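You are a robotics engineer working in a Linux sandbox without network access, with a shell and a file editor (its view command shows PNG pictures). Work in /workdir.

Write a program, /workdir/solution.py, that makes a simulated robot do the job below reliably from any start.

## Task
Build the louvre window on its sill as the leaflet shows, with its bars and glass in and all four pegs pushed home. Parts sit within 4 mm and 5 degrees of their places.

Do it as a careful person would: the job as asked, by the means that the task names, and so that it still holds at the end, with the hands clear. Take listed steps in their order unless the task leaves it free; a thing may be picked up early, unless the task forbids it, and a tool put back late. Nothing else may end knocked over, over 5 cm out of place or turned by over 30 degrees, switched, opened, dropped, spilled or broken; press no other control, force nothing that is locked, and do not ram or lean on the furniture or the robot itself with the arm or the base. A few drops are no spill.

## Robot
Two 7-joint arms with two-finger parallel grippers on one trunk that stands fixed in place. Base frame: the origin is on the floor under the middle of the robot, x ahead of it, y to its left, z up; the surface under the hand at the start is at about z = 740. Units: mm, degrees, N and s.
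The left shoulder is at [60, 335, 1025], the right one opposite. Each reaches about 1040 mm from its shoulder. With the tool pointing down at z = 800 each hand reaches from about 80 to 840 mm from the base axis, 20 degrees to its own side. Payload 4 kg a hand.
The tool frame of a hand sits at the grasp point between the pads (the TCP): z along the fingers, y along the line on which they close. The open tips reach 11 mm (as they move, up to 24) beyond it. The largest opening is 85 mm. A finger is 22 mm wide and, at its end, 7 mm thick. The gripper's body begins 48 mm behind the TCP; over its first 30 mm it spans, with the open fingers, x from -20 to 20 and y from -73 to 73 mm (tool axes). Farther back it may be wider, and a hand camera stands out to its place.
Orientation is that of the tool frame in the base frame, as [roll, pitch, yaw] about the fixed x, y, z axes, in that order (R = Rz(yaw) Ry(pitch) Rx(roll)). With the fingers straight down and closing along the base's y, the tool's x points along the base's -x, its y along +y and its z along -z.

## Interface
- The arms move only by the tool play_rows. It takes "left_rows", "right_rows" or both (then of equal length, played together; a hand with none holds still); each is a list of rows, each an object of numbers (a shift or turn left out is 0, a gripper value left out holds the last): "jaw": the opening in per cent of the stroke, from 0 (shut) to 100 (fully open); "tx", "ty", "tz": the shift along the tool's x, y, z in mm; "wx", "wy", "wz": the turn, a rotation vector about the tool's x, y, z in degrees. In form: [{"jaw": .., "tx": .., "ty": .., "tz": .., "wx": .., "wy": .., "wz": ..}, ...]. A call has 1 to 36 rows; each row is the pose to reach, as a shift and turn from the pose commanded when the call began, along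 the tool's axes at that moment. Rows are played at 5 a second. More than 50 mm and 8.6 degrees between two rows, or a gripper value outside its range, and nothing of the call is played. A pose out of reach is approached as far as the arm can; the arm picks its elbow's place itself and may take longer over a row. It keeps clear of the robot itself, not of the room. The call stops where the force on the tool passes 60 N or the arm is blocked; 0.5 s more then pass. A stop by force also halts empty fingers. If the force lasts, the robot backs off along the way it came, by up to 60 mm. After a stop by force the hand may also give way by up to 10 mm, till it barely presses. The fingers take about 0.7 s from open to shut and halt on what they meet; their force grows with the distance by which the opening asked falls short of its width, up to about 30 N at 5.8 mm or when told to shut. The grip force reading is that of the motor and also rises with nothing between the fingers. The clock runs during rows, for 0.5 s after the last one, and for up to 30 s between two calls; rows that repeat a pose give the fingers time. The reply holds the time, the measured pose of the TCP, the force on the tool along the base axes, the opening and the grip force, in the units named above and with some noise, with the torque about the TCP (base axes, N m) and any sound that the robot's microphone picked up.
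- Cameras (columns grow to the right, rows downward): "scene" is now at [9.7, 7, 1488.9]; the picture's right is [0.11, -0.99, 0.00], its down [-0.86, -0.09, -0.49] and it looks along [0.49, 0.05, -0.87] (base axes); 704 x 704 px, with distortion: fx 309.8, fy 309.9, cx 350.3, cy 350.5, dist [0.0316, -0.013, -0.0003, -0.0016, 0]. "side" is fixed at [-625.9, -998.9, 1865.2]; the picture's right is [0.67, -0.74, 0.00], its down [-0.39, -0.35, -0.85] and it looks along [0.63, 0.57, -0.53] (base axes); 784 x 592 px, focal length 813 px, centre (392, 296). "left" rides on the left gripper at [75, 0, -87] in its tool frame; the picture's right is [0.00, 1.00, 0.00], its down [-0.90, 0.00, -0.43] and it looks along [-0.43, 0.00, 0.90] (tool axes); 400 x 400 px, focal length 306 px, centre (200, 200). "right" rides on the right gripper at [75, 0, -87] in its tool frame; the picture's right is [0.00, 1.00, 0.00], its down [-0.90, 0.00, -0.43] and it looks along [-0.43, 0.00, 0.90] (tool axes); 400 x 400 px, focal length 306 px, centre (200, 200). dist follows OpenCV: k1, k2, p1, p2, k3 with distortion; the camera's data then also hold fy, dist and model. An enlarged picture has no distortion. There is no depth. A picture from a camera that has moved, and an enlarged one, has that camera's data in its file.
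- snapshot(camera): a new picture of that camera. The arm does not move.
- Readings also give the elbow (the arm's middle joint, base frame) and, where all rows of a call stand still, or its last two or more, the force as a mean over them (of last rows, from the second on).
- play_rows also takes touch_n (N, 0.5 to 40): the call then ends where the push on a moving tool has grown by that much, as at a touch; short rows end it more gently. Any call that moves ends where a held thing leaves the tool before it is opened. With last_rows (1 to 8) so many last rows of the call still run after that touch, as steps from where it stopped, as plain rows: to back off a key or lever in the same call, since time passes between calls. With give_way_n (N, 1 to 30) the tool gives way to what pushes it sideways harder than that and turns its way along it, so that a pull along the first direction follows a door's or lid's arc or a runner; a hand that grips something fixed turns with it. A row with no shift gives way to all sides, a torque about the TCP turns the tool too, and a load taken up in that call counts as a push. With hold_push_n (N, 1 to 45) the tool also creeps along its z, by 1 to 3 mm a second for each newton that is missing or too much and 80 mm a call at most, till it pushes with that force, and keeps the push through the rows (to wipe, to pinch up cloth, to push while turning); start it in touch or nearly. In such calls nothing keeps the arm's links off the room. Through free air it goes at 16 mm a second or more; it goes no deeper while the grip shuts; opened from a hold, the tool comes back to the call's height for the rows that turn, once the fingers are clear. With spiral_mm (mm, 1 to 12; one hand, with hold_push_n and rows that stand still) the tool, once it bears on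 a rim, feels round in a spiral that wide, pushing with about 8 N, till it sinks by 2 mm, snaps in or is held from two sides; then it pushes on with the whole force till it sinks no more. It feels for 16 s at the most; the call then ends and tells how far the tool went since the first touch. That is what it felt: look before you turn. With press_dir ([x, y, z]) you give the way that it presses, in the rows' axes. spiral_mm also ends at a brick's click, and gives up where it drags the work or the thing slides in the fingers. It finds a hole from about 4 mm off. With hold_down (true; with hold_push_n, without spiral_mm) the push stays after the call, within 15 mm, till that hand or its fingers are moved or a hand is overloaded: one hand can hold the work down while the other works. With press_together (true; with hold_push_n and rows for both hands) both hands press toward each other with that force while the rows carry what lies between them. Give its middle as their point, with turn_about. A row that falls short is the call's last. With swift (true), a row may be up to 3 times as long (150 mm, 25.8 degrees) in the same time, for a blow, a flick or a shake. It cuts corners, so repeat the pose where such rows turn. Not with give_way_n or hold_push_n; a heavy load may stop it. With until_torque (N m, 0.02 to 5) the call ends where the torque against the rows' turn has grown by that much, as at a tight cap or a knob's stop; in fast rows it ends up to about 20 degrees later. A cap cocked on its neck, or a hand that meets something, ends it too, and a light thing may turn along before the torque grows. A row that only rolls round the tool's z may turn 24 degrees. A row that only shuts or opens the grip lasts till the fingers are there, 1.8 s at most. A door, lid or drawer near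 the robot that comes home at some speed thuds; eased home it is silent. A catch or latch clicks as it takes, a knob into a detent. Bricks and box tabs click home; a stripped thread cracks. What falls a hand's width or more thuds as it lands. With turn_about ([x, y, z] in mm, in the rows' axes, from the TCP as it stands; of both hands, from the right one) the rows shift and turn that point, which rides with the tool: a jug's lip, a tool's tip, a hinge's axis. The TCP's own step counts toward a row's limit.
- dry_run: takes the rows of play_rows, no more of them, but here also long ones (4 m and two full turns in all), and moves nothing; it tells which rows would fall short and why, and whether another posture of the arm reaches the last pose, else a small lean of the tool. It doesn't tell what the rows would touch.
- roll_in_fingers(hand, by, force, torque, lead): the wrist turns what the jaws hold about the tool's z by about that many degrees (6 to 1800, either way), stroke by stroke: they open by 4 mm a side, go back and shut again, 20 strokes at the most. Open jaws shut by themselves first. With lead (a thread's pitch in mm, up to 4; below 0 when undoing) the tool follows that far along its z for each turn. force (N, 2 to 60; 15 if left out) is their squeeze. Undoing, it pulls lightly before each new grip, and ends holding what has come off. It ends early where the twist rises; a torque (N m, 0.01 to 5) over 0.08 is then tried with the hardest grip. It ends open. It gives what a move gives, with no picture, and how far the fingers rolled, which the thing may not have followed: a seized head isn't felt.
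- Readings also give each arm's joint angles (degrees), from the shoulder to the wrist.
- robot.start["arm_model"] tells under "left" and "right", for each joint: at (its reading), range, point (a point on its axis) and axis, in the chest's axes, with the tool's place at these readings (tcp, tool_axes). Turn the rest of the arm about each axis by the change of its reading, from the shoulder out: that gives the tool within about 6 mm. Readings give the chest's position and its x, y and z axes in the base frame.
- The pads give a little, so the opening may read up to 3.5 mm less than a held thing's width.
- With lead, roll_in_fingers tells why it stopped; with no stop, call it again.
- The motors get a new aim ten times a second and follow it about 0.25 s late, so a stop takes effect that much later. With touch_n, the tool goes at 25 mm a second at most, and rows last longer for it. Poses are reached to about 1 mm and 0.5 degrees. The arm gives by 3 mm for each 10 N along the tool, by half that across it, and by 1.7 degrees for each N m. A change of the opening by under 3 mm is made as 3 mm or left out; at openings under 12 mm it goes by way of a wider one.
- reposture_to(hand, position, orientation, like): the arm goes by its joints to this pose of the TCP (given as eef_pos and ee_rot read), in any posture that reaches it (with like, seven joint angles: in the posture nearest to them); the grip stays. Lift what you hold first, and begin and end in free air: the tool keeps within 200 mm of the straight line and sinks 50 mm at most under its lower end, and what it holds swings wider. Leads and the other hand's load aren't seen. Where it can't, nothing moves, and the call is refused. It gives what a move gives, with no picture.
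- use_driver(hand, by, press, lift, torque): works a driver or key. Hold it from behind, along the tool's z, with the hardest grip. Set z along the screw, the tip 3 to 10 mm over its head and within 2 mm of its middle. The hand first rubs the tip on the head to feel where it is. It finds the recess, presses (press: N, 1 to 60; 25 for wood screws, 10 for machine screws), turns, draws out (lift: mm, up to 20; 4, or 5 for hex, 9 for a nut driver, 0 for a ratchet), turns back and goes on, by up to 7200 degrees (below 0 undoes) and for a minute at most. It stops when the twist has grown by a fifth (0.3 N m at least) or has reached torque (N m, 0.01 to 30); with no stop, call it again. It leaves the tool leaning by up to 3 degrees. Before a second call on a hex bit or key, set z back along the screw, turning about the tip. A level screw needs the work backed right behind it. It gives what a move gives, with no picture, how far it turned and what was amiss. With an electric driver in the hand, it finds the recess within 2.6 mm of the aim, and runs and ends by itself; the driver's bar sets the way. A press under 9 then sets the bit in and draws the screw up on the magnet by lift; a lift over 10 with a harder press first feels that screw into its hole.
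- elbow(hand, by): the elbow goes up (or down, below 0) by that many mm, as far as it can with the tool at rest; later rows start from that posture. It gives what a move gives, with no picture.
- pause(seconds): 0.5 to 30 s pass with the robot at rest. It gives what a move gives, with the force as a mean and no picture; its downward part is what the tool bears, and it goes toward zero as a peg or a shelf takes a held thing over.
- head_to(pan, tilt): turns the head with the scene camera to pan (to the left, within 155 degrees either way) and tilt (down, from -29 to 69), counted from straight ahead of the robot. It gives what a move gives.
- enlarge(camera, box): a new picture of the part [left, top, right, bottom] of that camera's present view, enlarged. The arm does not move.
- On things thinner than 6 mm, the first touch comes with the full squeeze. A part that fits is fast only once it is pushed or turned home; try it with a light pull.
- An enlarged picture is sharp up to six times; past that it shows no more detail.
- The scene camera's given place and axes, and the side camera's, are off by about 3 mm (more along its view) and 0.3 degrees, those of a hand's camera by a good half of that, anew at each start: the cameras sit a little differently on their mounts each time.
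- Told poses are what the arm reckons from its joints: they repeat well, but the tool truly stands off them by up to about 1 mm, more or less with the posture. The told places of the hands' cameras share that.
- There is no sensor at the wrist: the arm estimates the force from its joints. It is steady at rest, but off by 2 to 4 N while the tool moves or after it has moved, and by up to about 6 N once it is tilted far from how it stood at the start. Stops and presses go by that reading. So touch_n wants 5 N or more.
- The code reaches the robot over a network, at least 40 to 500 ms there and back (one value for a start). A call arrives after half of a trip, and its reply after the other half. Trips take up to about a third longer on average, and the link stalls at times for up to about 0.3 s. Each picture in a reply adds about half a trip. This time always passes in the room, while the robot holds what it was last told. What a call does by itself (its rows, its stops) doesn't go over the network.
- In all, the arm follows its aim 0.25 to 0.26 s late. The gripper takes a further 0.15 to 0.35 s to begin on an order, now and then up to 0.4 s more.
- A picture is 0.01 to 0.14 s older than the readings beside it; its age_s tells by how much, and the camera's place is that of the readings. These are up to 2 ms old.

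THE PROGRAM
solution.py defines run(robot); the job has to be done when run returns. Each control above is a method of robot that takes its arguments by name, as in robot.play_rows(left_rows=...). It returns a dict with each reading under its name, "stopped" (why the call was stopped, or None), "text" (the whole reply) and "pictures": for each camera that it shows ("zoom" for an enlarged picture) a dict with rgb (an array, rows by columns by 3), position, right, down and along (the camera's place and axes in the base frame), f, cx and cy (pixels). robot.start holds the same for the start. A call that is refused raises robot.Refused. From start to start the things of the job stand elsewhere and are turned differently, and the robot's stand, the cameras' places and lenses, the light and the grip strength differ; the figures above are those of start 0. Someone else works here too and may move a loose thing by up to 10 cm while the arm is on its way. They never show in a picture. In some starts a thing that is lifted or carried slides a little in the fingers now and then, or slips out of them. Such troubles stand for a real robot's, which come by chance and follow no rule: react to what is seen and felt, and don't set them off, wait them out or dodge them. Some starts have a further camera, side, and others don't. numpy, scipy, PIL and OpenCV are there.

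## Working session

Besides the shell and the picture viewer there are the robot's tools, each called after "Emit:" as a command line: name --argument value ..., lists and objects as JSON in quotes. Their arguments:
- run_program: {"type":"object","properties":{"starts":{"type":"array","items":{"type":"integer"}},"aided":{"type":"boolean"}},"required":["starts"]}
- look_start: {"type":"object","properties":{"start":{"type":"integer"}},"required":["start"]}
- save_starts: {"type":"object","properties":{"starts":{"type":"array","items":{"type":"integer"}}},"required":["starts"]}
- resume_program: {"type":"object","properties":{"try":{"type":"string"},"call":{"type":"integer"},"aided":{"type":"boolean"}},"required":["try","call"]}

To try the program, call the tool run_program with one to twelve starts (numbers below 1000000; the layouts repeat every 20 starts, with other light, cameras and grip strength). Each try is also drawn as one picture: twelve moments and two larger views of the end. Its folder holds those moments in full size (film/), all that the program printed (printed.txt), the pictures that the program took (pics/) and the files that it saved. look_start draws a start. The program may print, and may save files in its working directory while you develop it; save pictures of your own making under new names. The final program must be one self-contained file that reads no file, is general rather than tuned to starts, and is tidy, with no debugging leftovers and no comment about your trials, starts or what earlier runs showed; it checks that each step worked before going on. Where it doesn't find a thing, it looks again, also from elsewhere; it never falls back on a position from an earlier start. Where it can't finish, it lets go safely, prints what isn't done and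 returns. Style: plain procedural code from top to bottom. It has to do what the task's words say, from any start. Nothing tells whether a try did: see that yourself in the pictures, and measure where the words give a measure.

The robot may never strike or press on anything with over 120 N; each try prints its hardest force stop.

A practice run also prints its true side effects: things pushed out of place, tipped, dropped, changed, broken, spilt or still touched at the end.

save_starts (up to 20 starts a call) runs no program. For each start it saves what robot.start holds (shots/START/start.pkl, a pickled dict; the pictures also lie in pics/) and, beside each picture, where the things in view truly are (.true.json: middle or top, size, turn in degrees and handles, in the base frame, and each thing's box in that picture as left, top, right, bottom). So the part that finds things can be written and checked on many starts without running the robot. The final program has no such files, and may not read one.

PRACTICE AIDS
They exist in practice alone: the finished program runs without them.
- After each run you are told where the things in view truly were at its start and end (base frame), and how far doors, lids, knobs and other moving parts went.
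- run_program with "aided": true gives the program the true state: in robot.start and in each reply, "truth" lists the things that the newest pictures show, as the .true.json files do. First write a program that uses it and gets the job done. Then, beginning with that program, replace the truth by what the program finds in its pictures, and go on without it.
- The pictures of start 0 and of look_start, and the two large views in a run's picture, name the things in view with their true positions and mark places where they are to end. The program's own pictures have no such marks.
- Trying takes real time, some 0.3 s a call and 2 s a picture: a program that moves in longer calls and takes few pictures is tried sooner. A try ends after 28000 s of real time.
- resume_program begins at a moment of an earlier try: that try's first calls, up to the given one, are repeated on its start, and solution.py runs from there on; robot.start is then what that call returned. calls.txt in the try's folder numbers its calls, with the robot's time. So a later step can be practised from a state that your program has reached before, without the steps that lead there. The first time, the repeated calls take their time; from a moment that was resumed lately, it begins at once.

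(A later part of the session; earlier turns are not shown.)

Emit:
run_program --starts '[147,151,153,155,156,157,158,159,160,170,174,181]'

```text
start 147: the program ran to its end; ended at 1386 s after 717 calls; force stops 0; side effects: none; picture: runs/089_start147/film.png
truly, at the start (base frame, mm): window sill middle [584.0, 49.0, 760.0], turned -91.0 degrees; left jamb middle [468.0, 301.0, 885.0], turned -84.0 degrees; right jamb middle [586.0, 327.0, 885.0], turned -84.0 degrees; burglar bar middle [375.0, -209.0, 875.0], turned -86.0 degrees; burglar bar middle [418.0, -201.0, 875.0], turned -86.0 degrees; burglar bar middle [459.0, -203.0, 875.0], turned -86.0 degrees; burglar bar middle [501.0, -195.0, 875.0], turned -86.0 degrees; burglar bar middle [543.0, -197.0, 875.0], turned -86.0 degrees; glass blade middle [624.0, 503.0, 788.0], turned 21.0 degrees; glass blade middle [636.0, 470.0, 788.0], turned 21.0 degrees; glass blade middle [649.0, 436.0, 788.0], turned 21.0 degrees; head rail middle [366.0, 47.0, 756.0], turned -92.0 degrees; frame peg middle [421.0, -314.0, 763.0], turned -61.0 degrees; frame peg middle [437.0, -342.0, 763.0], turned -61.0 degrees; frame peg middle [452.0, -370.0, 763.0], turned -61.0 degrees; frame peg middle [468.0, -397.0, 763.0], turned -61.0 degrees
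truly, at the end (base frame, mm): window sill middle [558.0, 52.0, 760.0], turned -79.0 degrees; left jamb middle [499.0, 176.0, 885.0], turned -78.0 degrees; right jamb middle [551.0, -84.0, 885.0], turned -78.0 degrees; burglar bar middle [527.0, 136.0, 877.0], turned -76.0 degrees; burglar bar middle [536.0, 93.0, 877.0], turned -77.0 degrees; burglar bar middle [545.0, 49.0, 877.0], turned -77.0 degrees; burglar bar middle [553.0, 6.0, 877.0], turned -80.0 degrees; burglar bar middle [562.0, -37.0, 877.0], turned -80.0 degrees; glass blade middle [513.0, 43.0, 951.0], turned -79.0 degrees; glass blade middle [513.0, 43.0, 885.0], turned -79.0 degrees; glass blade middle [513.0, 43.0, 819.0], turned -79.0 degrees; head rail middle [526.0, 47.0, 1006.0], turned -79.0 degrees; frame peg middle [541.0, -92.0, 1004.0], turned -78.0 degrees; frame peg middle [486.0, 181.0, 1004.0], turned -79.0 degrees; frame peg middle [541.0, -93.0, 765.0], turned -80.0 degrees; frame peg middle [486.0, 180.0, 765.0], turned -80.0 degrees
Trouble: the peg or its place is not to be seen where it should be.
The window is built.

start 151: the program ran to its end; ended at 1075 s after 641 calls; force stops 0; side effects: none; picture: runs/089_start151/film.png
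truly, at the start (base frame, mm): window sill middle [598.0, 46.0, 760.0], turned -95.0 degrees; left jamb middle [476.0, 288.0, 885.0], turned -86.0 degrees; right jamb middle [595.0, 309.0, 885.0], turned -86.0 degrees; burglar bar middle [415.0, -208.0, 875.0], turned -94.0 degrees; burglar bar middle [458.0, -206.0, 875.0], turned -94.0 degrees; burglar bar middle [499.0, -214.0, 875.0], turned -94.0 degrees; burglar bar middle [542.0, -211.0, 875.0], turned -94.0 degrees; burglar bar middle [582.0, -219.0, 875.0], turned -94.0 degrees; glass blade middle [554.0, 516.0, 788.0], turned 1.0 degrees; glass blade middle [554.0, 480.0, 788.0], turned 1.0 degrees; glass blade middle [555.0, 444.0, 788.0], turned 1.0 degrees; head rail middle [391.0, 46.0, 756.0], turned -98.0 degrees; frame peg middle [518.0, -297.0, 763.0], turned -112.0 degrees; frame peg middle [506.0, -327.0, 763.0], turned -112.0 degrees; frame peg middle [493.0, -356.0, 763.0], turned -112.0 degrees; frame peg middle [481.0, -386.0, 763.0], turned -112.0 degrees
truly, at the end (base frame, mm): window sill middle [601.0, 46.0, 760.0], turned -94.0 degrees; left jamb middle [578.0, 181.0, 885.0], turned -94.0 degrees; right jamb middle [557.0, -83.0, 885.0], turned -94.0 degrees; burglar bar middle [595.0, 135.0, 877.0], turned -94.0 degrees; burglar bar middle [591.0, 91.0, 877.0], turned -94.0 degrees; burglar bar middle [588.0, 47.0, 877.0], turned -94.0 degrees; burglar bar middle [584.0, 3.0, 877.0], turned -94.0 degrees; burglar bar middle [581.0, -41.0, 877.0], turned -95.0 degrees; glass blade middle [555.0, 49.0, 951.0], turned -94.0 degrees; glass blade middle [555.0, 49.0, 885.0], turned -94.0 degrees; glass blade middle [555.0, 49.0, 819.0], turned -94.0 degrees; head rail middle [569.0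, 50.0, 1006.0], turned -94.0 degrees; frame peg middle [546.0, -88.0, 1005.0], turned -96.0 degrees; frame peg middle [567.0, 189.0, 1004.0], turned -96.0 degrees; frame peg middle [545.0, -89.0, 765.0], turned -95.0 degrees; frame peg middle [567.0, 188.0, 765.0], turned -94.0 degrees
The window is built.

start 153: the program ran to its end; ended at 1660 s after 706 calls; force stops 0; side effects: none; picture: runs/089_start153/film.png
truly, at the start (base frame, mm): window sill middle [594.0, 41.0, 760.0], turned -91.0 degrees; left jamb middle [491.0, 295.0, 885.0], turned -90.0 degrees; right jamb middle [611.0, 307.0, 885.0], turned -90.0 degrees; burglar bar middle [436.0, -212.0, 875.0], turned -90.0 degrees; burglar bar middle [479.0, -207.0, 875.0], turned -90.0 degrees; burglar bar middle [520.0, -212.0, 875.0], turned -90.0 degrees; burglar bar middle [563.0, -207.0, 875.0], turned -90.0 degrees; burglar bar middle [604.0, -212.0, 875.0], turned -90.0 degrees; glass blade middle [489.0, 482.0, 788.0], turned -20.0 degrees; glass blade middle [477.0, 448.0, 788.0], turned -20.0 degrees; glass blade middle [465.0, 414.0, 788.0], turned -20.0 degrees; head rail middle [383.0, 66.0, 756.0], turned -82.0 degrees; frame peg middle [494.0, -329.0, 763.0], turned -79.0 degrees; frame peg middle [500.0, -361.0, 763.0], turned -79.0 degrees; frame peg middle [506.0, -392.0, 763.0], turned -79.0 degrees; frame peg middle [513.0, -423.0, 763.0], turned -79.0 degrees
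truly, at the end (base frame, mm): window sill middle [563.0, 50.0, 760.0], turned -78.0 degrees; left jamb middle [503.0, 173.0, 885.0], turned -78.0 degrees; right jamb middle [557.0, -86.0, 885.0], turned -78.0 degrees; burglar bar middle [534.0, 137.0, 877.0], turned -83.0 degrees; burglar bar middle [541.0, 91.0, 877.0], turned -78.0 degrees; burglar bar middle [552.0, 51.0, 877.0], turned -81.0 degrees; burglar bar middle [561.0, 7.0, 877.0], turned -82.0 degrees; burglar bar middle [570.0, -35.0, 877.0], turned -85.0 degrees; glass blade middle [489.0, 482.0, 788.0], turned -20.0 degrees; glass blade middle [477.0, 448.0, 788.0], turned -20.0 degrees; glass blade middle [465.0, 414.0, 788.0], turned -20.0 degrees; head rail middle [552.0, 300.0, 796.0], turned 180.0 degrees; frame peg middle [494.0, -329.0, 763.0], turned -79.0 degrees; frame peg middle [500.0, -360.0, 763.0], turned -80.0 degrees; frame peg middle [508.0, -95.0, 757.0], turned 172.0 degrees; frame peg middle [490.0, 177.0, 765.0], turned -79.0 degrees
Trouble: cannot get hold of the peg.
Trouble: cannot get hold of the peg.
Trouble: cannot get hold of the peg.
Trouble: cannot get hold of the peg.
Trouble: cannot get hold of the peg.
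Trouble: cannot get hold of the peg.
Stopping, as cannot find the peg.
Not in place: head rail, glass blade, glass blade, glass blade, peg, peg, peg.

start 155: the program ran to its end; ended at 1773 s after 932 calls; force stops 0; side effects: none; picture: runs/089_start155/film.png
truly, at the start (base frame, mm): window sill middle [559.0, 60.0, 760.0], turned -98.0 degrees; left jamb middle [445.0, 321.0, 885.0], turned -96.0 degrees; right jamb middle [566.0, 321.0, 885.0], turned -96.0 degrees; burglar bar middle [396.0, -219.0, 875.0], turned -91.0 degrees; burglar bar middle [439.0, -214.0, 875.0], turned -91.0 degrees; burglar bar middle [480.0, -219.0, 875.0], turned -91.0 degrees; burglar bar middle [523.0, -215.0, 875.0], turned -91.0 degrees; burglar bar middle [564.0, -220.0, 875.0], turned -91.0 degrees; glass blade middle [571.0, 499.0, 788.0], turned -3.0 degrees; glass blade middle [569.0, 463.0, 788.0], turned -3.0 degrees; glass blade middle [567.0, 427.0, 788.0], turned -3.0 degrees; head rail middle [396.0, 74.0, 756.0], turned -82.0 degrees; frame peg middle [620.0, -301.0, 763.0], turned -95.0 degrees; frame peg middle [617.0, -333.0, 763.0], turned -95.0 degrees; frame peg middle [614.0, -365.0, 763.0], turned -95.0 degrees; frame peg middle [611.0, -397.0, 763.0], turned -95.0 degrees
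truly, at the end (base frame, mm): window sill middle [562.0, 60.0, 760.0], turned -98.0 degrees; left jamb middle [546.0, 197.0, 885.0], turned -98.0 degrees; right jamb middle [510.0, -66.0, 885.0], turned -98.0 degrees; burglar bar middle [560.0, 149.0, 877.0], turned -98.0 degrees; burglar bar middle [554.0, 106.0, 877.0], turned -97.0 degrees; burglar bar middle [548.0, 62.0, 877.0], turned -95.0 degrees; burglar bar middle [542.0, 18.0, 877.0], turned -97.0 degrees; burglar bar middle [537.0, -25.0, 877.0], turned -99.0 degrees; glass blade middle [516.0, 67.0, 951.0], turned -98.0 degrees; glass blade middle [516.0, 67.0, 885.0], turned -98.0 degrees; glass blade middle [516.0, 66.0, 819.0], turned -98.0 degrees; head rail middle [529.0, 66.0, 1006.0], turned -98.0 degrees; frame peg middle [499.0, -70.0, 1005.0], turned -98.0 degrees; frame peg middle [536.0, 205.0, 1005.0], turned -99.0 degrees; frame peg middle [498.0, -71.0, 765.0], turned -98.0 degrees; frame peg middle [536.0, 204.0, 765.0], turned -97.0 degrees
Trouble: the glass blade does not go in.
Trouble: the glass blade does not go in.
Trouble: cannot get hold of the glass blade.
Trouble: cannot get hold of the glass blade.
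The window is built.

start 156: the program ran to its end; ended at 1306 s after 741 calls; force stops 0; side effects: none; picture: runs/089_start156/film.png
truly, at the start (base frame, mm): window sill middle [561.0, 52.0, 760.0], turned -80.0 degrees; left jamb middle [384.0, 300.0, 885.0], turned -82.0 degrees; right jamb middle [501.0, 330.0, 885.0], turned -82.0 degrees; burglar bar middle [397.0, -207.0, 875.0], turned -94.0 degrees; burglar bar middle [440.0, -205.0, 875.0], turned -94.0 degrees; burglar bar middle [481.0, -213.0, 875.0], turned -94.0 degrees; burglar bar middle [524.0, -211.0, 875.0], turned -94.0 degrees; burglar bar middle [564.0, -219.0, 875.0], turned -94.0 degrees; glass blade middle [607.0, 508.0, 788.0], turned 12.0 degrees; glass blade middle [615.0, 473.0, 788.0], turned 12.0 degrees; glass blade middle [622.0, 438.0, 788.0], turned 12.0 degrees; head rail middle [414.0, 41.0, 756.0], turned -89.0 degrees; frame peg middle [566.0, -342.0, 763.0], turned -68.0 degrees; frame peg middle [578.0, -372.0, 763.0], turned -68.0 degrees; frame peg middle [590.0, -402.0, 763.0], turned -68.0 degrees; frame peg middle [602.0, -431.0, 763.0], turned -68.0 degrees
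truly, at the end (base frame, mm): window sill middle [564.0, 53.0, 760.0], turned -80.0 degrees; left jamb middle [507.0, 177.0, 885.0], turned -79.0 degrees; right jamb middle [555.0, -83.0, 885.0], turned -79.0 degrees; burglar bar middle [535.0, 137.0, 877.0], turned -79.0 degrees; burglar bar middle [543.0, 93.0, 877.0], turned -81.0 degrees; burglar bar middle [551.0, 50.0, 877.0], turned -80.0 degrees; burglar bar middle [559.0, 7.0, 877.0], turned -80.0 degrees; burglar bar middle [567.0, -36.0, 877.0], turned -75.0 degrees; glass blade middle [519.0, 44.0, 951.0], turned -80.0 degrees; glass blade middle [519.0, 44.0, 885.0], turned -80.0 degrees; glass blade middle [519.0, 43.0, 819.0], turned -80.0 degrees; head rail middle [531.0, 48.0, 1006.0], turned -79.0 degrees; frame peg middle [545.0, -91.0, 1005.0], turned -79.0 degrees; frame peg middle [494.0, 182.0, 1005.0], turned -80.0 degrees; frame peg middle [544.0, -91.0, 765.0], turned -80.0 degrees; frame peg middle [494.0, 181.0, 765.0], turned -81.0 degrees
Trouble: the bar slipped out of the fingers.
Trouble: the head rail slipped out of the fingers.
The window is built.

start 157: the program ran to its end; ended at 1123 s after 657 calls; force stops 0; side effects: none; picture: runs/089_start157/film.png
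truly, at the start (base frame, mm): window sill middle [602.0, 66.0, 760.0], turned -87.0 degrees; left jamb middle [460.0, 319.0, 885.0], turned -92.0 degrees; right jamb middle [581.0, 328.0, 885.0], turned -92.0 degrees; burglar bar middle [374.0, -202.0, 875.0], turned -94.0 degrees; burglar bar middle [417.0, -199.0, 875.0], turned -94.0 degrees; burglar bar middle [457.0, -208.0, 875.0], turned -94.0 degrees; burglar bar middle [500.0, -205.0, 875.0], turned -94.0 degrees; burglar bar middle [541.0, -213.0, 875.0], turned -94.0 degrees; glass blade middle [556.0, 515.0, 788.0], turned 13.0 degrees; glass blade middle [563.0, 480.0, 788.0], turned 13.0 degrees; glass blade middle [571.0, 445.0, 788.0], turned 13.0 degrees; head rail middle [378.0, 39.0, 756.0], turned -90.0 degrees; frame peg middle [434.0, -322.0, 763.0], turned -60.0 degrees; frame peg middle [450.0, -349.0, 763.0], turned -60.0 degrees; frame peg middle [466.0, -377.0, 763.0], turned -60.0 degrees; frame peg middle [482.0, -405.0, 763.0], turned -60.0 degrees
truly, at the end (base frame, mm): window sill middle [606.0, 67.0, 760.0], turned -87.0 degrees; left jamb middle [564.0, 198.0, 885.0], turned -86.0 degrees; right jamb middle [580.0, -67.0, 885.0], turned -86.0 degrees; burglar bar middle [587.0, 154.0, 877.0], turned -87.0 degrees; burglar bar middle [590.0, 110.0, 877.0], turned -86.0 degrees; burglar bar middle [592.0, 66.0, 877.0], turned -87.0 degrees; burglar bar middle [595.0, 23.0, 877.0], turned -86.0 degrees; burglar bar middle [598.0, -22.0, 877.0], turned -72.0 degrees; glass blade middle [560.0, 64.0, 951.0], turned -87.0 degrees; glass blade middle [560.0, 64.0, 885.0], turned -87.0 degrees; glass blade middle [560.0, 64.0, 819.0], turned -87.0 degrees; head rail middle [573.0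, 66.0, 1006.0], turned -86.0 degrees; frame peg middle [570.0, -73.0, 1005.0], turned -87.0 degrees; frame peg middle [552.0, 204.0, 1004.0], turned -88.0 degrees; frame peg middle [569.0, -74.0, 765.0], turned -86.0 degrees; frame peg middle [552.0, 203.0, 765.0], turned -88.0 degrees
Trouble: the bar slipped out of the fingers.
The window is built.

start 158: the program ran to its end; ended at 1394 s after 671 calls; force stops 0; side effects: none; picture: runs/089_start158/film.png
truly, at the start (base frame, mm): window sill middle [545.0, 67.0, 760.0], turned -91.0 degrees; left jamb middle [457.0, 321.0, 885.0], turned -88.0 degrees; right jamb middle [577.0, 338.0, 885.0], turned -88.0 degrees; burglar bar middle [504.0, -224.0, 875.0], turned -81.0 degrees; burglar bar middle [545.0, -212.0, 875.0], turned -81.0 degrees; burglar bar middle [587.0, -211.0, 875.0], turned -81.0 degrees; burglar bar middle [628.0, -199.0, 875.0], turned -81.0 degrees; burglar bar middle [669.0, -198.0, 875.0], turned -81.0 degrees; glass blade middle [528.0, 497.0, 788.0], turned -10.0 degrees; glass blade middle [521.0, 461.0, 788.0], turned -10.0 degrees; glass blade middle [515.0, 426.0, 788.0], turned -10.0 degrees; head rail middle [412.0, 39.0, 756.0], turned -93.0 degrees; frame peg middle [564.0, -327.0, 763.0], turned -108.0 degrees; frame peg middle [554.0, -358.0, 763.0], turned -108.0 degrees; frame peg middle [544.0, -388.0, 763.0], turned -108.0 degrees; frame peg middle [534.0, -419.0, 763.0], turned -108.0 degrees
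truly, at the end (base frame, mm): window sill middle [546.0, 67.0, 760.0], turned -91.0 degrees; left jamb middle [516.0, 201.0, 885.0], turned -91.0 degrees; right jamb middle [510.0, -64.0, 885.0], turned -91.0 degrees; burglar bar middle [535.0, 155.0, 877.0], turned -90.0 degrees; burglar bar middle [534.0, 112.0, 877.0], turned -91.0 degrees; burglar bar middle [533.0, 67.0, 877.0], turned -91.0 degrees; burglar bar middle [532.0, 24.0, 877.0], turned -91.0 degrees; burglar bar middle [531.0, -21.0, 877.0], turned -91.0 degrees; glass blade middle [501.0, 69.0, 951.0], turned -91.0 degrees; glass blade middle [501.0, 69.0, 885.0], turned -91.0 degrees; glass blade middle [501.0, 68.0, 819.0], turned -91.0 degrees; head rail middle [514.0, 69.0, 1006.0], turned -91.0 degrees; frame peg middle [499.0, -69.0, 1004.0], turned -91.0 degrees; frame peg middle [505.0, 209.0, 1005.0], turned -93.0 degrees; frame peg middle [498.0, -71.0, 765.0], turned -90.0 degrees; frame peg middle [504.0, 208.0, 765.0], turned -92.0 degrees
The window is built.

start 159: the program ran to its end; ended at 1281 s after 660 calls; force stops 0; side effects: none; picture: runs/089_start159/film.png
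truly, at the start (base frame, mm): window sill middle [577.0, 61.0, 760.0], turned -97.0 degrees; left jamb middle [440.0, 304.0, 885.0], turned -91.0 degrees; right jamb middle [560.0, 315.0, 885.0], turned -91.0 degrees; burglar bar middle [443.0, -218.0, 875.0], turned -88.0 degrees; burglar bar middle [486.0, -211.0, 875.0], turned -88.0 degrees; burglar bar middle [527.0, -214.0, 875.0], turned -88.0 degrees; burglar bar middle [569.0, -208.0, 875.0], turned -88.0 degrees; burglar bar middle [611.0, -211.0, 875.0], turned -88.0 degrees; glass blade middle [620.0, 473.0, 788.0], turned -5.0 degrees; glass blade middle [617.0, 437.0, 788.0], turned -5.0 degrees; glass blade middle [614.0, 401.0, 788.0], turned -5.0 degrees; head rail middle [380.0, 26.0, 756.0], turned -86.0 degrees; frame peg middle [393.0, -314.0, 763.0], turned -72.0 degrees; frame peg middle [403.0, -345.0, 763.0], turned -72.0 degrees; frame peg middle [413.0, -375.0, 763.0], turned -72.0 degrees; frame peg middle [423.0, -406.0, 763.0], turned -72.0 degrees
truly, at the end (base frame, mm): window sill middle [580.0, 60.0, 760.0], turned -96.0 degrees; left jamb middle [561.0, 196.0, 885.0], turned -96.0 degrees; right jamb middle [534.0, -68.0, 885.0], turned -96.0 degrees; burglar bar middle [576.0, 149.0, 877.0], turned -95.0 degrees; burglar bar middle [572.0, 105.0, 877.0], turned -94.0 degrees; burglar bar middle [567.0, 62.0, 877.0], turned -96.0 degrees; burglar bar middle [563.0, 18.0, 877.0], turned -95.0 degrees; burglar bar middle [558.0, -26.0, 877.0], turned -96.0 degrees; glass blade middle [535.0, 64.0, 951.0], turned -96.0 degrees; glass blade middle [535.0, 65.0, 885.0], turned -96.0 degrees; glass blade middle [535.0, 65.0, 819.0], turned -96.0 degrees; head rail middle [548.0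, 64.0, 1006.0], turned -96.0 degrees; frame peg middle [522.0, -72.0, 1004.0], turned -97.0 degrees; frame peg middle [550.0, 204.0, 1005.0], turned -97.0 degrees; frame peg middle [521.0, -73.0, 765.0], turned -97.0 degrees; frame peg middle [549.0, 203.0, 765.0], turned -96.0 degrees
The window is built.

start 160: the program ran to its end; ended at 1129 s after 659 calls; force stops 0; side effects: none; picture: runs/089_start160/film.png
truly, at the start (base frame, mm): window sill middle [533.0, 62.0, 760.0], turned -93.0 degrees; left jamb middle [460.0, 317.0, 885.0], turned -95.0 degrees; right jamb middle [581.0, 319.0, 885.0], turned -95.0 degrees; burglar bar middle [413.0, -220.0, 875.0], turned -87.0 degrees; burglar bar middle [456.0, -213.0, 875.0], turned -87.0 degrees; burglar bar middle [497.0, -215.0, 875.0], turned -87.0 degrees; burglar bar middle [539.0, -208.0, 875.0], turned -87.0 degrees; burglar bar middle [581.0, -210.0, 875.0], turned -87.0 degrees; glass blade middle [579.0, 511.0, 788.0], turned 15.0 degrees; glass blade middle [589.0, 476.0, 788.0], turned 15.0 degrees; glass blade middle [598.0, 441.0, 788.0], turned 15.0 degrees; head rail middle [393.0, 63.0, 756.0], turned -90.0 degrees; frame peg middle [627.0, -328.0, 763.0], turned -115.0 degrees; frame peg middle [613.0, -356.0, 763.0], turned -115.0 degrees; frame peg middle [600.0, -385.0, 763.0], turned -115.0 degrees; frame peg middle [586.0, -414.0, 763.0], turned -115.0 degrees
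truly, at the end (base frame, mm): window sill middle [536.0, 62.0, 760.0], turned -93.0 degrees; left jamb middle [509.0, 196.0, 885.0], turned -93.0 degrees; right jamb middle [497.0, -69.0, 885.0], turned -92.0 degrees; burglar bar middle [527.0, 151.0, 877.0], turned -92.0 degrees; burglar bar middle [525.0, 106.0, 877.0], turned -91.0 degrees; burglar bar middle [523.0, 62.0, 877.0], turned -92.0 degrees; burglar bar middle [521.0, 19.0, 877.0], turned -92.0 degrees; burglar bar middle [519.0, -25.0, 877.0], turned -93.0 degrees; glass blade middle [491.0, 64.0, 951.0], turned -93.0 degrees; glass blade middle [491.0, 63.0, 885.0], turned -93.0 degrees; glass blade middle [491.0, 64.0, 819.0], turned -93.0 degrees; head rail middle [504.0, 64.0, 1006.0], turned -92.0 degrees; frame peg middle [486.0, -73.0, 1005.0], turned -93.0 degrees; frame peg middle [498.0, 204.0, 1004.0], turned -93.0 degrees; frame peg middle [485.0, -75.0, 765.0], turned -92.0 degrees; frame peg middle [498.0, 202.0, 765.0], turned -92.0 degrees
The window is built.

start 170: the program ran to its end; ended at 1824 s after 881 calls; force stops 0; side effects: none; picture: runs/089_start170/film.png
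truly, at the start (base frame, mm): window sill middle [595.0, 43.0, 760.0], turned -108.0 degrees; left jamb middle [401.0, 302.0, 885.0], turned -92.0 degrees; right jamb middle [522.0, 311.0, 885.0], turned -92.0 degrees; burglar bar middle [443.0, -225.0, 875.0], turned -90.0 degrees; burglar bar middle [486.0, -220.0, 875.0], turned -90.0 degrees; burglar bar middle [527.0, -225.0, 875.0], turned -90.0 degrees; burglar bar middle [570.0, -220.0, 875.0], turned -90.0 degrees; burglar bar middle [611.0, -225.0, 875.0], turned -90.0 degrees; glass blade middle [569.0, 458.0, 788.0], turned 1.0 degrees; glass blade middle [570.0, 422.0, 788.0], turned 1.0 degrees; glass blade middle [570.0, 386.0, 788.0], turned 1.0 degrees; head rail middle [403.0, 60.0, 756.0], turned -84.0 degrees; frame peg middle [453.0, -308.0, 763.0], turned -118.0 degrees; frame peg middle [438.0, -336.0, 763.0], turned -118.0 degrees; frame peg middle [423.0, -365.0, 763.0], turned -118.0 degrees; frame peg middle [408.0, -393.0, 763.0], turned -118.0 degrees
truly, at the end (base frame, mm): window sill middle [593.0, 43.0, 760.0], turned -108.0 degrees; left jamb middle [601.0, 180.0, 885.0], turned -107.0 degrees; right jamb middle [521.0, -73.0, 885.0], turned -107.0 degrees; burglar bar middle [608.0, 131.0, 877.0], turned -108.0 degrees; burglar bar middle [594.0, 89.0, 877.0], turned -107.0 degrees; burglar bar middle [581.0, 47.0, 877.0], turned -108.0 degrees; burglar bar middle [567.0, 5.0, 877.0], turned -106.0 degrees; burglar bar middle [554.0, -37.0, 877.0], turned -109.0 degrees; glass blade middle [549.0, 57.0, 951.0], turned -108.0 degrees; glass blade middle [549.0, 56.0, 885.0], turned -108.0 degrees; glass blade middle [549.0, 57.0, 819.0], turned -108.0 degrees; head rail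 middle [562.0, 54.0, 1006.0], turned -107.0 degrees; frame peg middle [592.0, 190.0, 765.0], turned -109.0 degrees; frame peg middle [508.0, -76.0, 765.0], turned -108.0 degrees; frame peg middle [592.0, 190.0, 1005.0], turned -142.0 degrees; frame peg middle [509.0, -75.0, 1005.0], turned 80.0 degrees
Trouble: the bar slipped out of the fingers.
The window is built.

start 174: the program ran to its end; ended at 1538 s after 870 calls; force stops 0; side effects: none; picture: runs/089_start174/film.png
truly, at the start (base frame, mm): window sill middle [549.0, 54.0, 760.0], turned -90.0 degrees; left jamb middle [462.0, 301.0, 885.0], turned -89.0 degrees; right jamb middle [582.0, 315.0, 885.0], turned -89.0 degrees; burglar bar middle [430.0, -205.0, 875.0], turned -94.0 degrees; burglar bar middle [473.0, -203.0, 875.0], turned -94.0 degrees; burglar bar middle [513.0, -211.0, 875.0], turned -94.0 degrees; burglar bar middle [556.0, -209.0, 875.0], turned -94.0 degrees; burglar bar middle [597.0, -218.0, 875.0], turned -94.0 degrees; glass blade middle [571.0, 490.0, 788.0], turned 7.0 degrees; glass blade middle [575.0, 454.0, 788.0], turned 7.0 degrees; glass blade middle [579.0, 418.0, 788.0], turned 7.0 degrees; head rail middle [389.0, 41.0, 756.0], turned -94.0 degrees; frame peg middle [448.0, -302.0, 763.0], turned -110.0 degrees; frame peg middle [437.0, -332.0, 763.0], turned -110.0 degrees; frame peg middle [426.0, -362.0, 763.0], turned -110.0 degrees; frame peg middle [415.0, -392.0, 763.0], turned -110.0 degrees
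truly, at the end (base frame, mm): window sill middle [552.0, 55.0, 760.0], turned -90.0 degrees; left jamb middle [519.0, 187.0, 885.0], turned -90.0 degrees; right jamb middle [518.0, -78.0, 885.0], turned -90.0 degrees; burglar bar middle [539.0, 143.0, 877.0], turned -89.0 degrees; burglar bar middle [539.0, 99.0, 877.0], turned -89.0 degrees; burglar bar middle [539.0, 55.0, 877.0], turned -89.0 degrees; burglar bar middle [539.0, 11.0, 877.0], turned -90.0 degrees; burglar bar middle [539.0, -33.0, 877.0], turned -90.0 degrees; glass blade middle [506.0, 53.0, 951.0], turned -90.0 degrees; glass blade middle [506.0, 53.0, 885.0], turned -90.0 degrees; glass blade middle [506.0, 53.0, 819.0], turned -90.0 degrees; head rail middle [519.0, 55.0, 1006.0], turned -90.0 degrees; frame peg middle [507.0, 194.0, 765.0], turned -91.0 degrees; frame peg middle [506.0, -83.0, 765.0], turned -90.0 degrees; frame peg middle [507.0, 194.0, 1005.0], turned 88.0 degrees; frame peg middle [507.0, -83.0, 1005.0], turned 67.0 degrees
The window is built.

start 181: the program ran to its end; ended at 1519 s after 829 calls; force stops 0; side effects: none; picture: runs/089_start181/film.png
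truly, at the start (base frame, mm): window sill middle [602.0, 60.0, 760.0], turned -92.0 degrees; left jamb middle [464.0, 300.0, 885.0], turned -87.0 degrees; right jamb middle [583.0, 319.0, 885.0], turned -87.0 degrees; burglar bar middle [372.0, -192.0, 875.0], turned -99.0 degrees; burglar bar middle [415.0, -193.0, 875.0], turned -99.0 degrees; burglar bar middle [455.0, -205.0, 875.0], turned -99.0 degrees; burglar bar middle [498.0, -206.0, 875.0], turned -99.0 degrees; burglar bar middle [537.0, -217.0, 875.0], turned -99.0 degrees; glass blade middle [488.0, 497.0, 788.0], turned -14.0 degrees; glass blade middle [479.0, 463.0, 788.0], turned -14.0 degrees; glass blade middle [470.0, 428.0, 788.0], turned -14.0 degrees; head rail middle [443.0, 63.0, 756.0], turned -79.0 degrees; frame peg middle [421.0, -322.0, 763.0], turned -117.0 degrees; frame peg middle [407.0, -350.0, 763.0], turned -117.0 degrees; frame peg middle [393.0, -379.0, 763.0], turned -117.0 degrees; frame peg middle [378.0, -407.0, 763.0], turned -117.0 degrees
truly, at the end (base frame, mm): window sill middle [604.0, 61.0, 760.0], turned -92.0 degrees; left jamb middle [575.0, 195.0, 885.0], turned -92.0 degrees; right jamb middle [566.0, -70.0, 885.0], turned -92.0 degrees; burglar bar middle [594.0, 149.0, 877.0], turned -90.0 degrees; burglar bar middle [592.0, 105.0, 877.0], turned -90.0 degrees; burglar bar middle [591.0, 61.0, 877.0], turned -91.0 degrees; burglar bar middle [589.0, 17.0, 877.0], turned -93.0 degrees; burglar bar middle [588.0, -27.0, 877.0], turned -93.0 degrees; glass blade middle [558.0, 63.0, 951.0], turned -92.0 degrees; glass blade middle [558.0, 62.0, 885.0], turned -92.0 degrees; glass blade middle [558.0, 62.0, 819.0], turned -92.0 degrees; head rail middle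 [571.0, 63.0, 1006.0], turned -92.0 degrees; frame peg middle [564.0, 201.0, 765.0], turned 52.0 degrees; frame peg middle [554.0, -76.0, 765.0], turned -92.0 degrees; frame peg middle [563.0, 203.0, 1004.0], turned -92.0 degrees; frame peg middle [555.0, -75.0, 1005.0], turned -91.0 degrees
The window is built.
```

```bash
cd /workdir; ls runs/089_start153/pics | wc -l; ls runs/089_start153/pics | grep png | sed -n '1,3p;70,200p' | tr '\n' ' '; cat runs/089_start153/pics/$(ls runs/089_start153/pics | grep json | sed -n 80p); awk 'NR>=280 && NR<=470{printf "%s:%s%s ", $1,int($2),substr($4,1,1)}' runs/089_start153/calls.txt
```

```text
494
000_left.png 000_right.png 000_scene.png 241_zoom.png 242_zoom.png 244_zoom.png 252_zoom.png 253_zoom.png 260_zoom.png 261_zoom.png 262_zoom.png 263_zoom.png 265_zoom.png 272_zoom.png 275_zoom.png 280_zoom.png 281_zoom.png 298_zoom.png 299_zoom.png 300_zoom.png 301_zoom.png 303_zoom.png 306_zoom.png 342_zoom.png 343_zoom.png 344_zoom.png 345_zoom.png 346_zoom.png 347_zoom.png 348_zoom.png 351_zoom.png 357_zoom.png 360_zoom.png 365_zoom.png 367_zoom.png 385_zoom.png 386_zoom.png 387_zoom.png 388_zoom.png 389_zoom.png 390_zoom.png 391_zoom.png 393_zoom.png 400_zoom.png 408_zoom.png 415_zoom.png 422_zoom.png 423_zoom.png 426_zoom.png 428_zoom.png 430_zoom.png 432_zoom.png 433_zoom.png 434_zoom.png 435_zoom.png 436_zoom.png 437_zoom.png 438_zoom.png 440_zoom.png 442_zoom.png 444_zoom.png 447_zoom.png 449_zoom.png 451_zoom.png 453_zoom.png 456_zoom.png 458_zoom.png 460_zoom.png 462_zoom.png 464_zoom.png 467_zoom.png 469_zoom.png 471_zoom.png 473_zoom.png 475_zoom.png 477_zoom.png 479_zoom.png 484_zoom.png 493_zoom.png 494_zoom.png 495_zoom.png 496_zoom.png 498_zoom.png 506_zoom.png 513_zoom.png 520_zoom.png 527_zoom.png 528_zoom.png 529_zoom.png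 530_zoom.png 532_zoom.png 540_zoom.png 547_zoom.png 554_zoom.png 561_zoom.png 562_zoom.png 564_zoom.png 565_zoom.png 567_zoom.png 574_zoom.png 581_zoom.png 588_zoom.png 596_zoom.png 597_zoom.png 598_zoom.png 599_zoom.png 601_zoom.png 608_zoom.png 615_zoom.png 622_zoom.png 631_zoom.png 632_zoom.png 634_zoom.png 636_zoom.png 638_zoom.png 640_zoom.png 641_zoom.png 642_zoom.png 643_zoom.png 644_zoom.png 645_zoom.png 646_zoom.png 648_zoom.png 650_zoom.png 652_zoom.png 655_zoom.png 657_zoom.png 659_zoom.png 661_zoom.png 663_zoom.png 665_zoom.png 667_zoom.png 669_zoom.png 672_zoom.png {"position": [14.7, 9.5, 1494.5], "right": [0.1324, -0.9912, 0.0], "down": [-0.8194, -0.1094, -0.5627], "along": [0.5578, 0.0745, -0.8266], "f": 1207.2, "cx": 274.7, "cy": 479.5, "age_s": 0.116}280:520p 281:521p 282:523p 283:526p 284:527p 285:528p 286:529p 287:531p 288:532p 289:533p 290:534p 291:535p 292:538p 293:539p 294:542p 295:547p 296:553p 297:553e 298:554e 299:555e 300:556e 301:557e 302:558e 303:559e 304:564p 305:564e 306:566p 307:569p 308:571p 309:574p 310:577p 311:578e 312:580p 313:585p 314:585e 315:588p 316:590p 317:593p 318:594p 319:594e 320:594e 321:596p 322:598p 323:599p 324:602p 325:603p 326:604p 327:605p 328:607p 329:608p 330:610p 331:612p 332:613p 333:616p 334:622p 335:625r 336:629p 337:630e 338:630e 339:632e 340:632e 341:634e 342:635e 343:637e 344:641p 345:642e 346:644p 347:647p 348:649p 349:650p 350:653p 351:654p 352:654e 353:656p 354:659p 355:661p 356:663p 357:665p 358:666p 359:667e 360:669p 361:672p 362:673p 363:675p 364:678p 365:679p 366:679e 367:681p 368:684p 369:686p 370:688p 371:690p 372:695p 373:695e 374:696e 375:700p 376:700e 377:705p 378:705e 379:708p 380:708e 381:714p 382:714e 383:716e 384:716e 385:718e 386:718e 387:720e 388:720e 389:723p 390:724e 391:728p 392:729e 393:731p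 394:732e 395:747p 396:747e 397:750p 398:750e 399:755p 400:755e 401:758p 402:758e 403:788p 404:788e 405:791p 406:791e 407:796p 408:796e 409:799p 410:799e 411:827p 412:827e 413:830p 414:830e 415:835p 416:835e 417:838p 418:838e 419:854p 420:854e 421:857p 422:858e 423:862p 424:863e 425:865p 426:866e 427:895p 428:897d 429:904p 430:904e 431:906p 432:907p 433:908p 434:912p 435:914p 436:916p 437:917p 438:923p 439:923e 440:925e 441:926e 442:927e 443:933p 444:933e 445:935p 446:938p 447:940p 448:942p 449:944p 450:945p 451:945e 452:947p 453:950p 454:952p 455:953p 456:956p 457:957p 458:957e 459:959p 460:962p 461:964p 462:966p 463:968p 464:969p 465:970e 466:972p 467:975p 468:976p 469:978p 470:980p 
```

```bash
cd /workdir; cat > sh.py <<'E'
import cv2,numpy as np,sys
run,ids=sys.argv[1],sys.argv[2].split(','); size=int(sys.argv[3]) if len(sys.argv)>3 else 380; cols=min(4,len(ids))
ims=[cv2.putText(cv2.resize(cv2.imread('/workdir/runs/%s/pics/%03d_zoom.png'%(run,int(i))),(size,size),interpolation=cv2.INTER_AREA),i,(5,20),0,.7,(0,255,255),2) for i in ids]
ims+=[ims[0]*0]*(-len(ims)%cols)
cv2.imwrite('/tmp/a.png',np.vstack([np.hstack(ims[i:i+cols]) for i in range(0,len(ims),cols)]))
E
python sh.py 089_start153 281,298,306,342,346,351,357,360,367,385,391,393
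```

```text
(no output)
```

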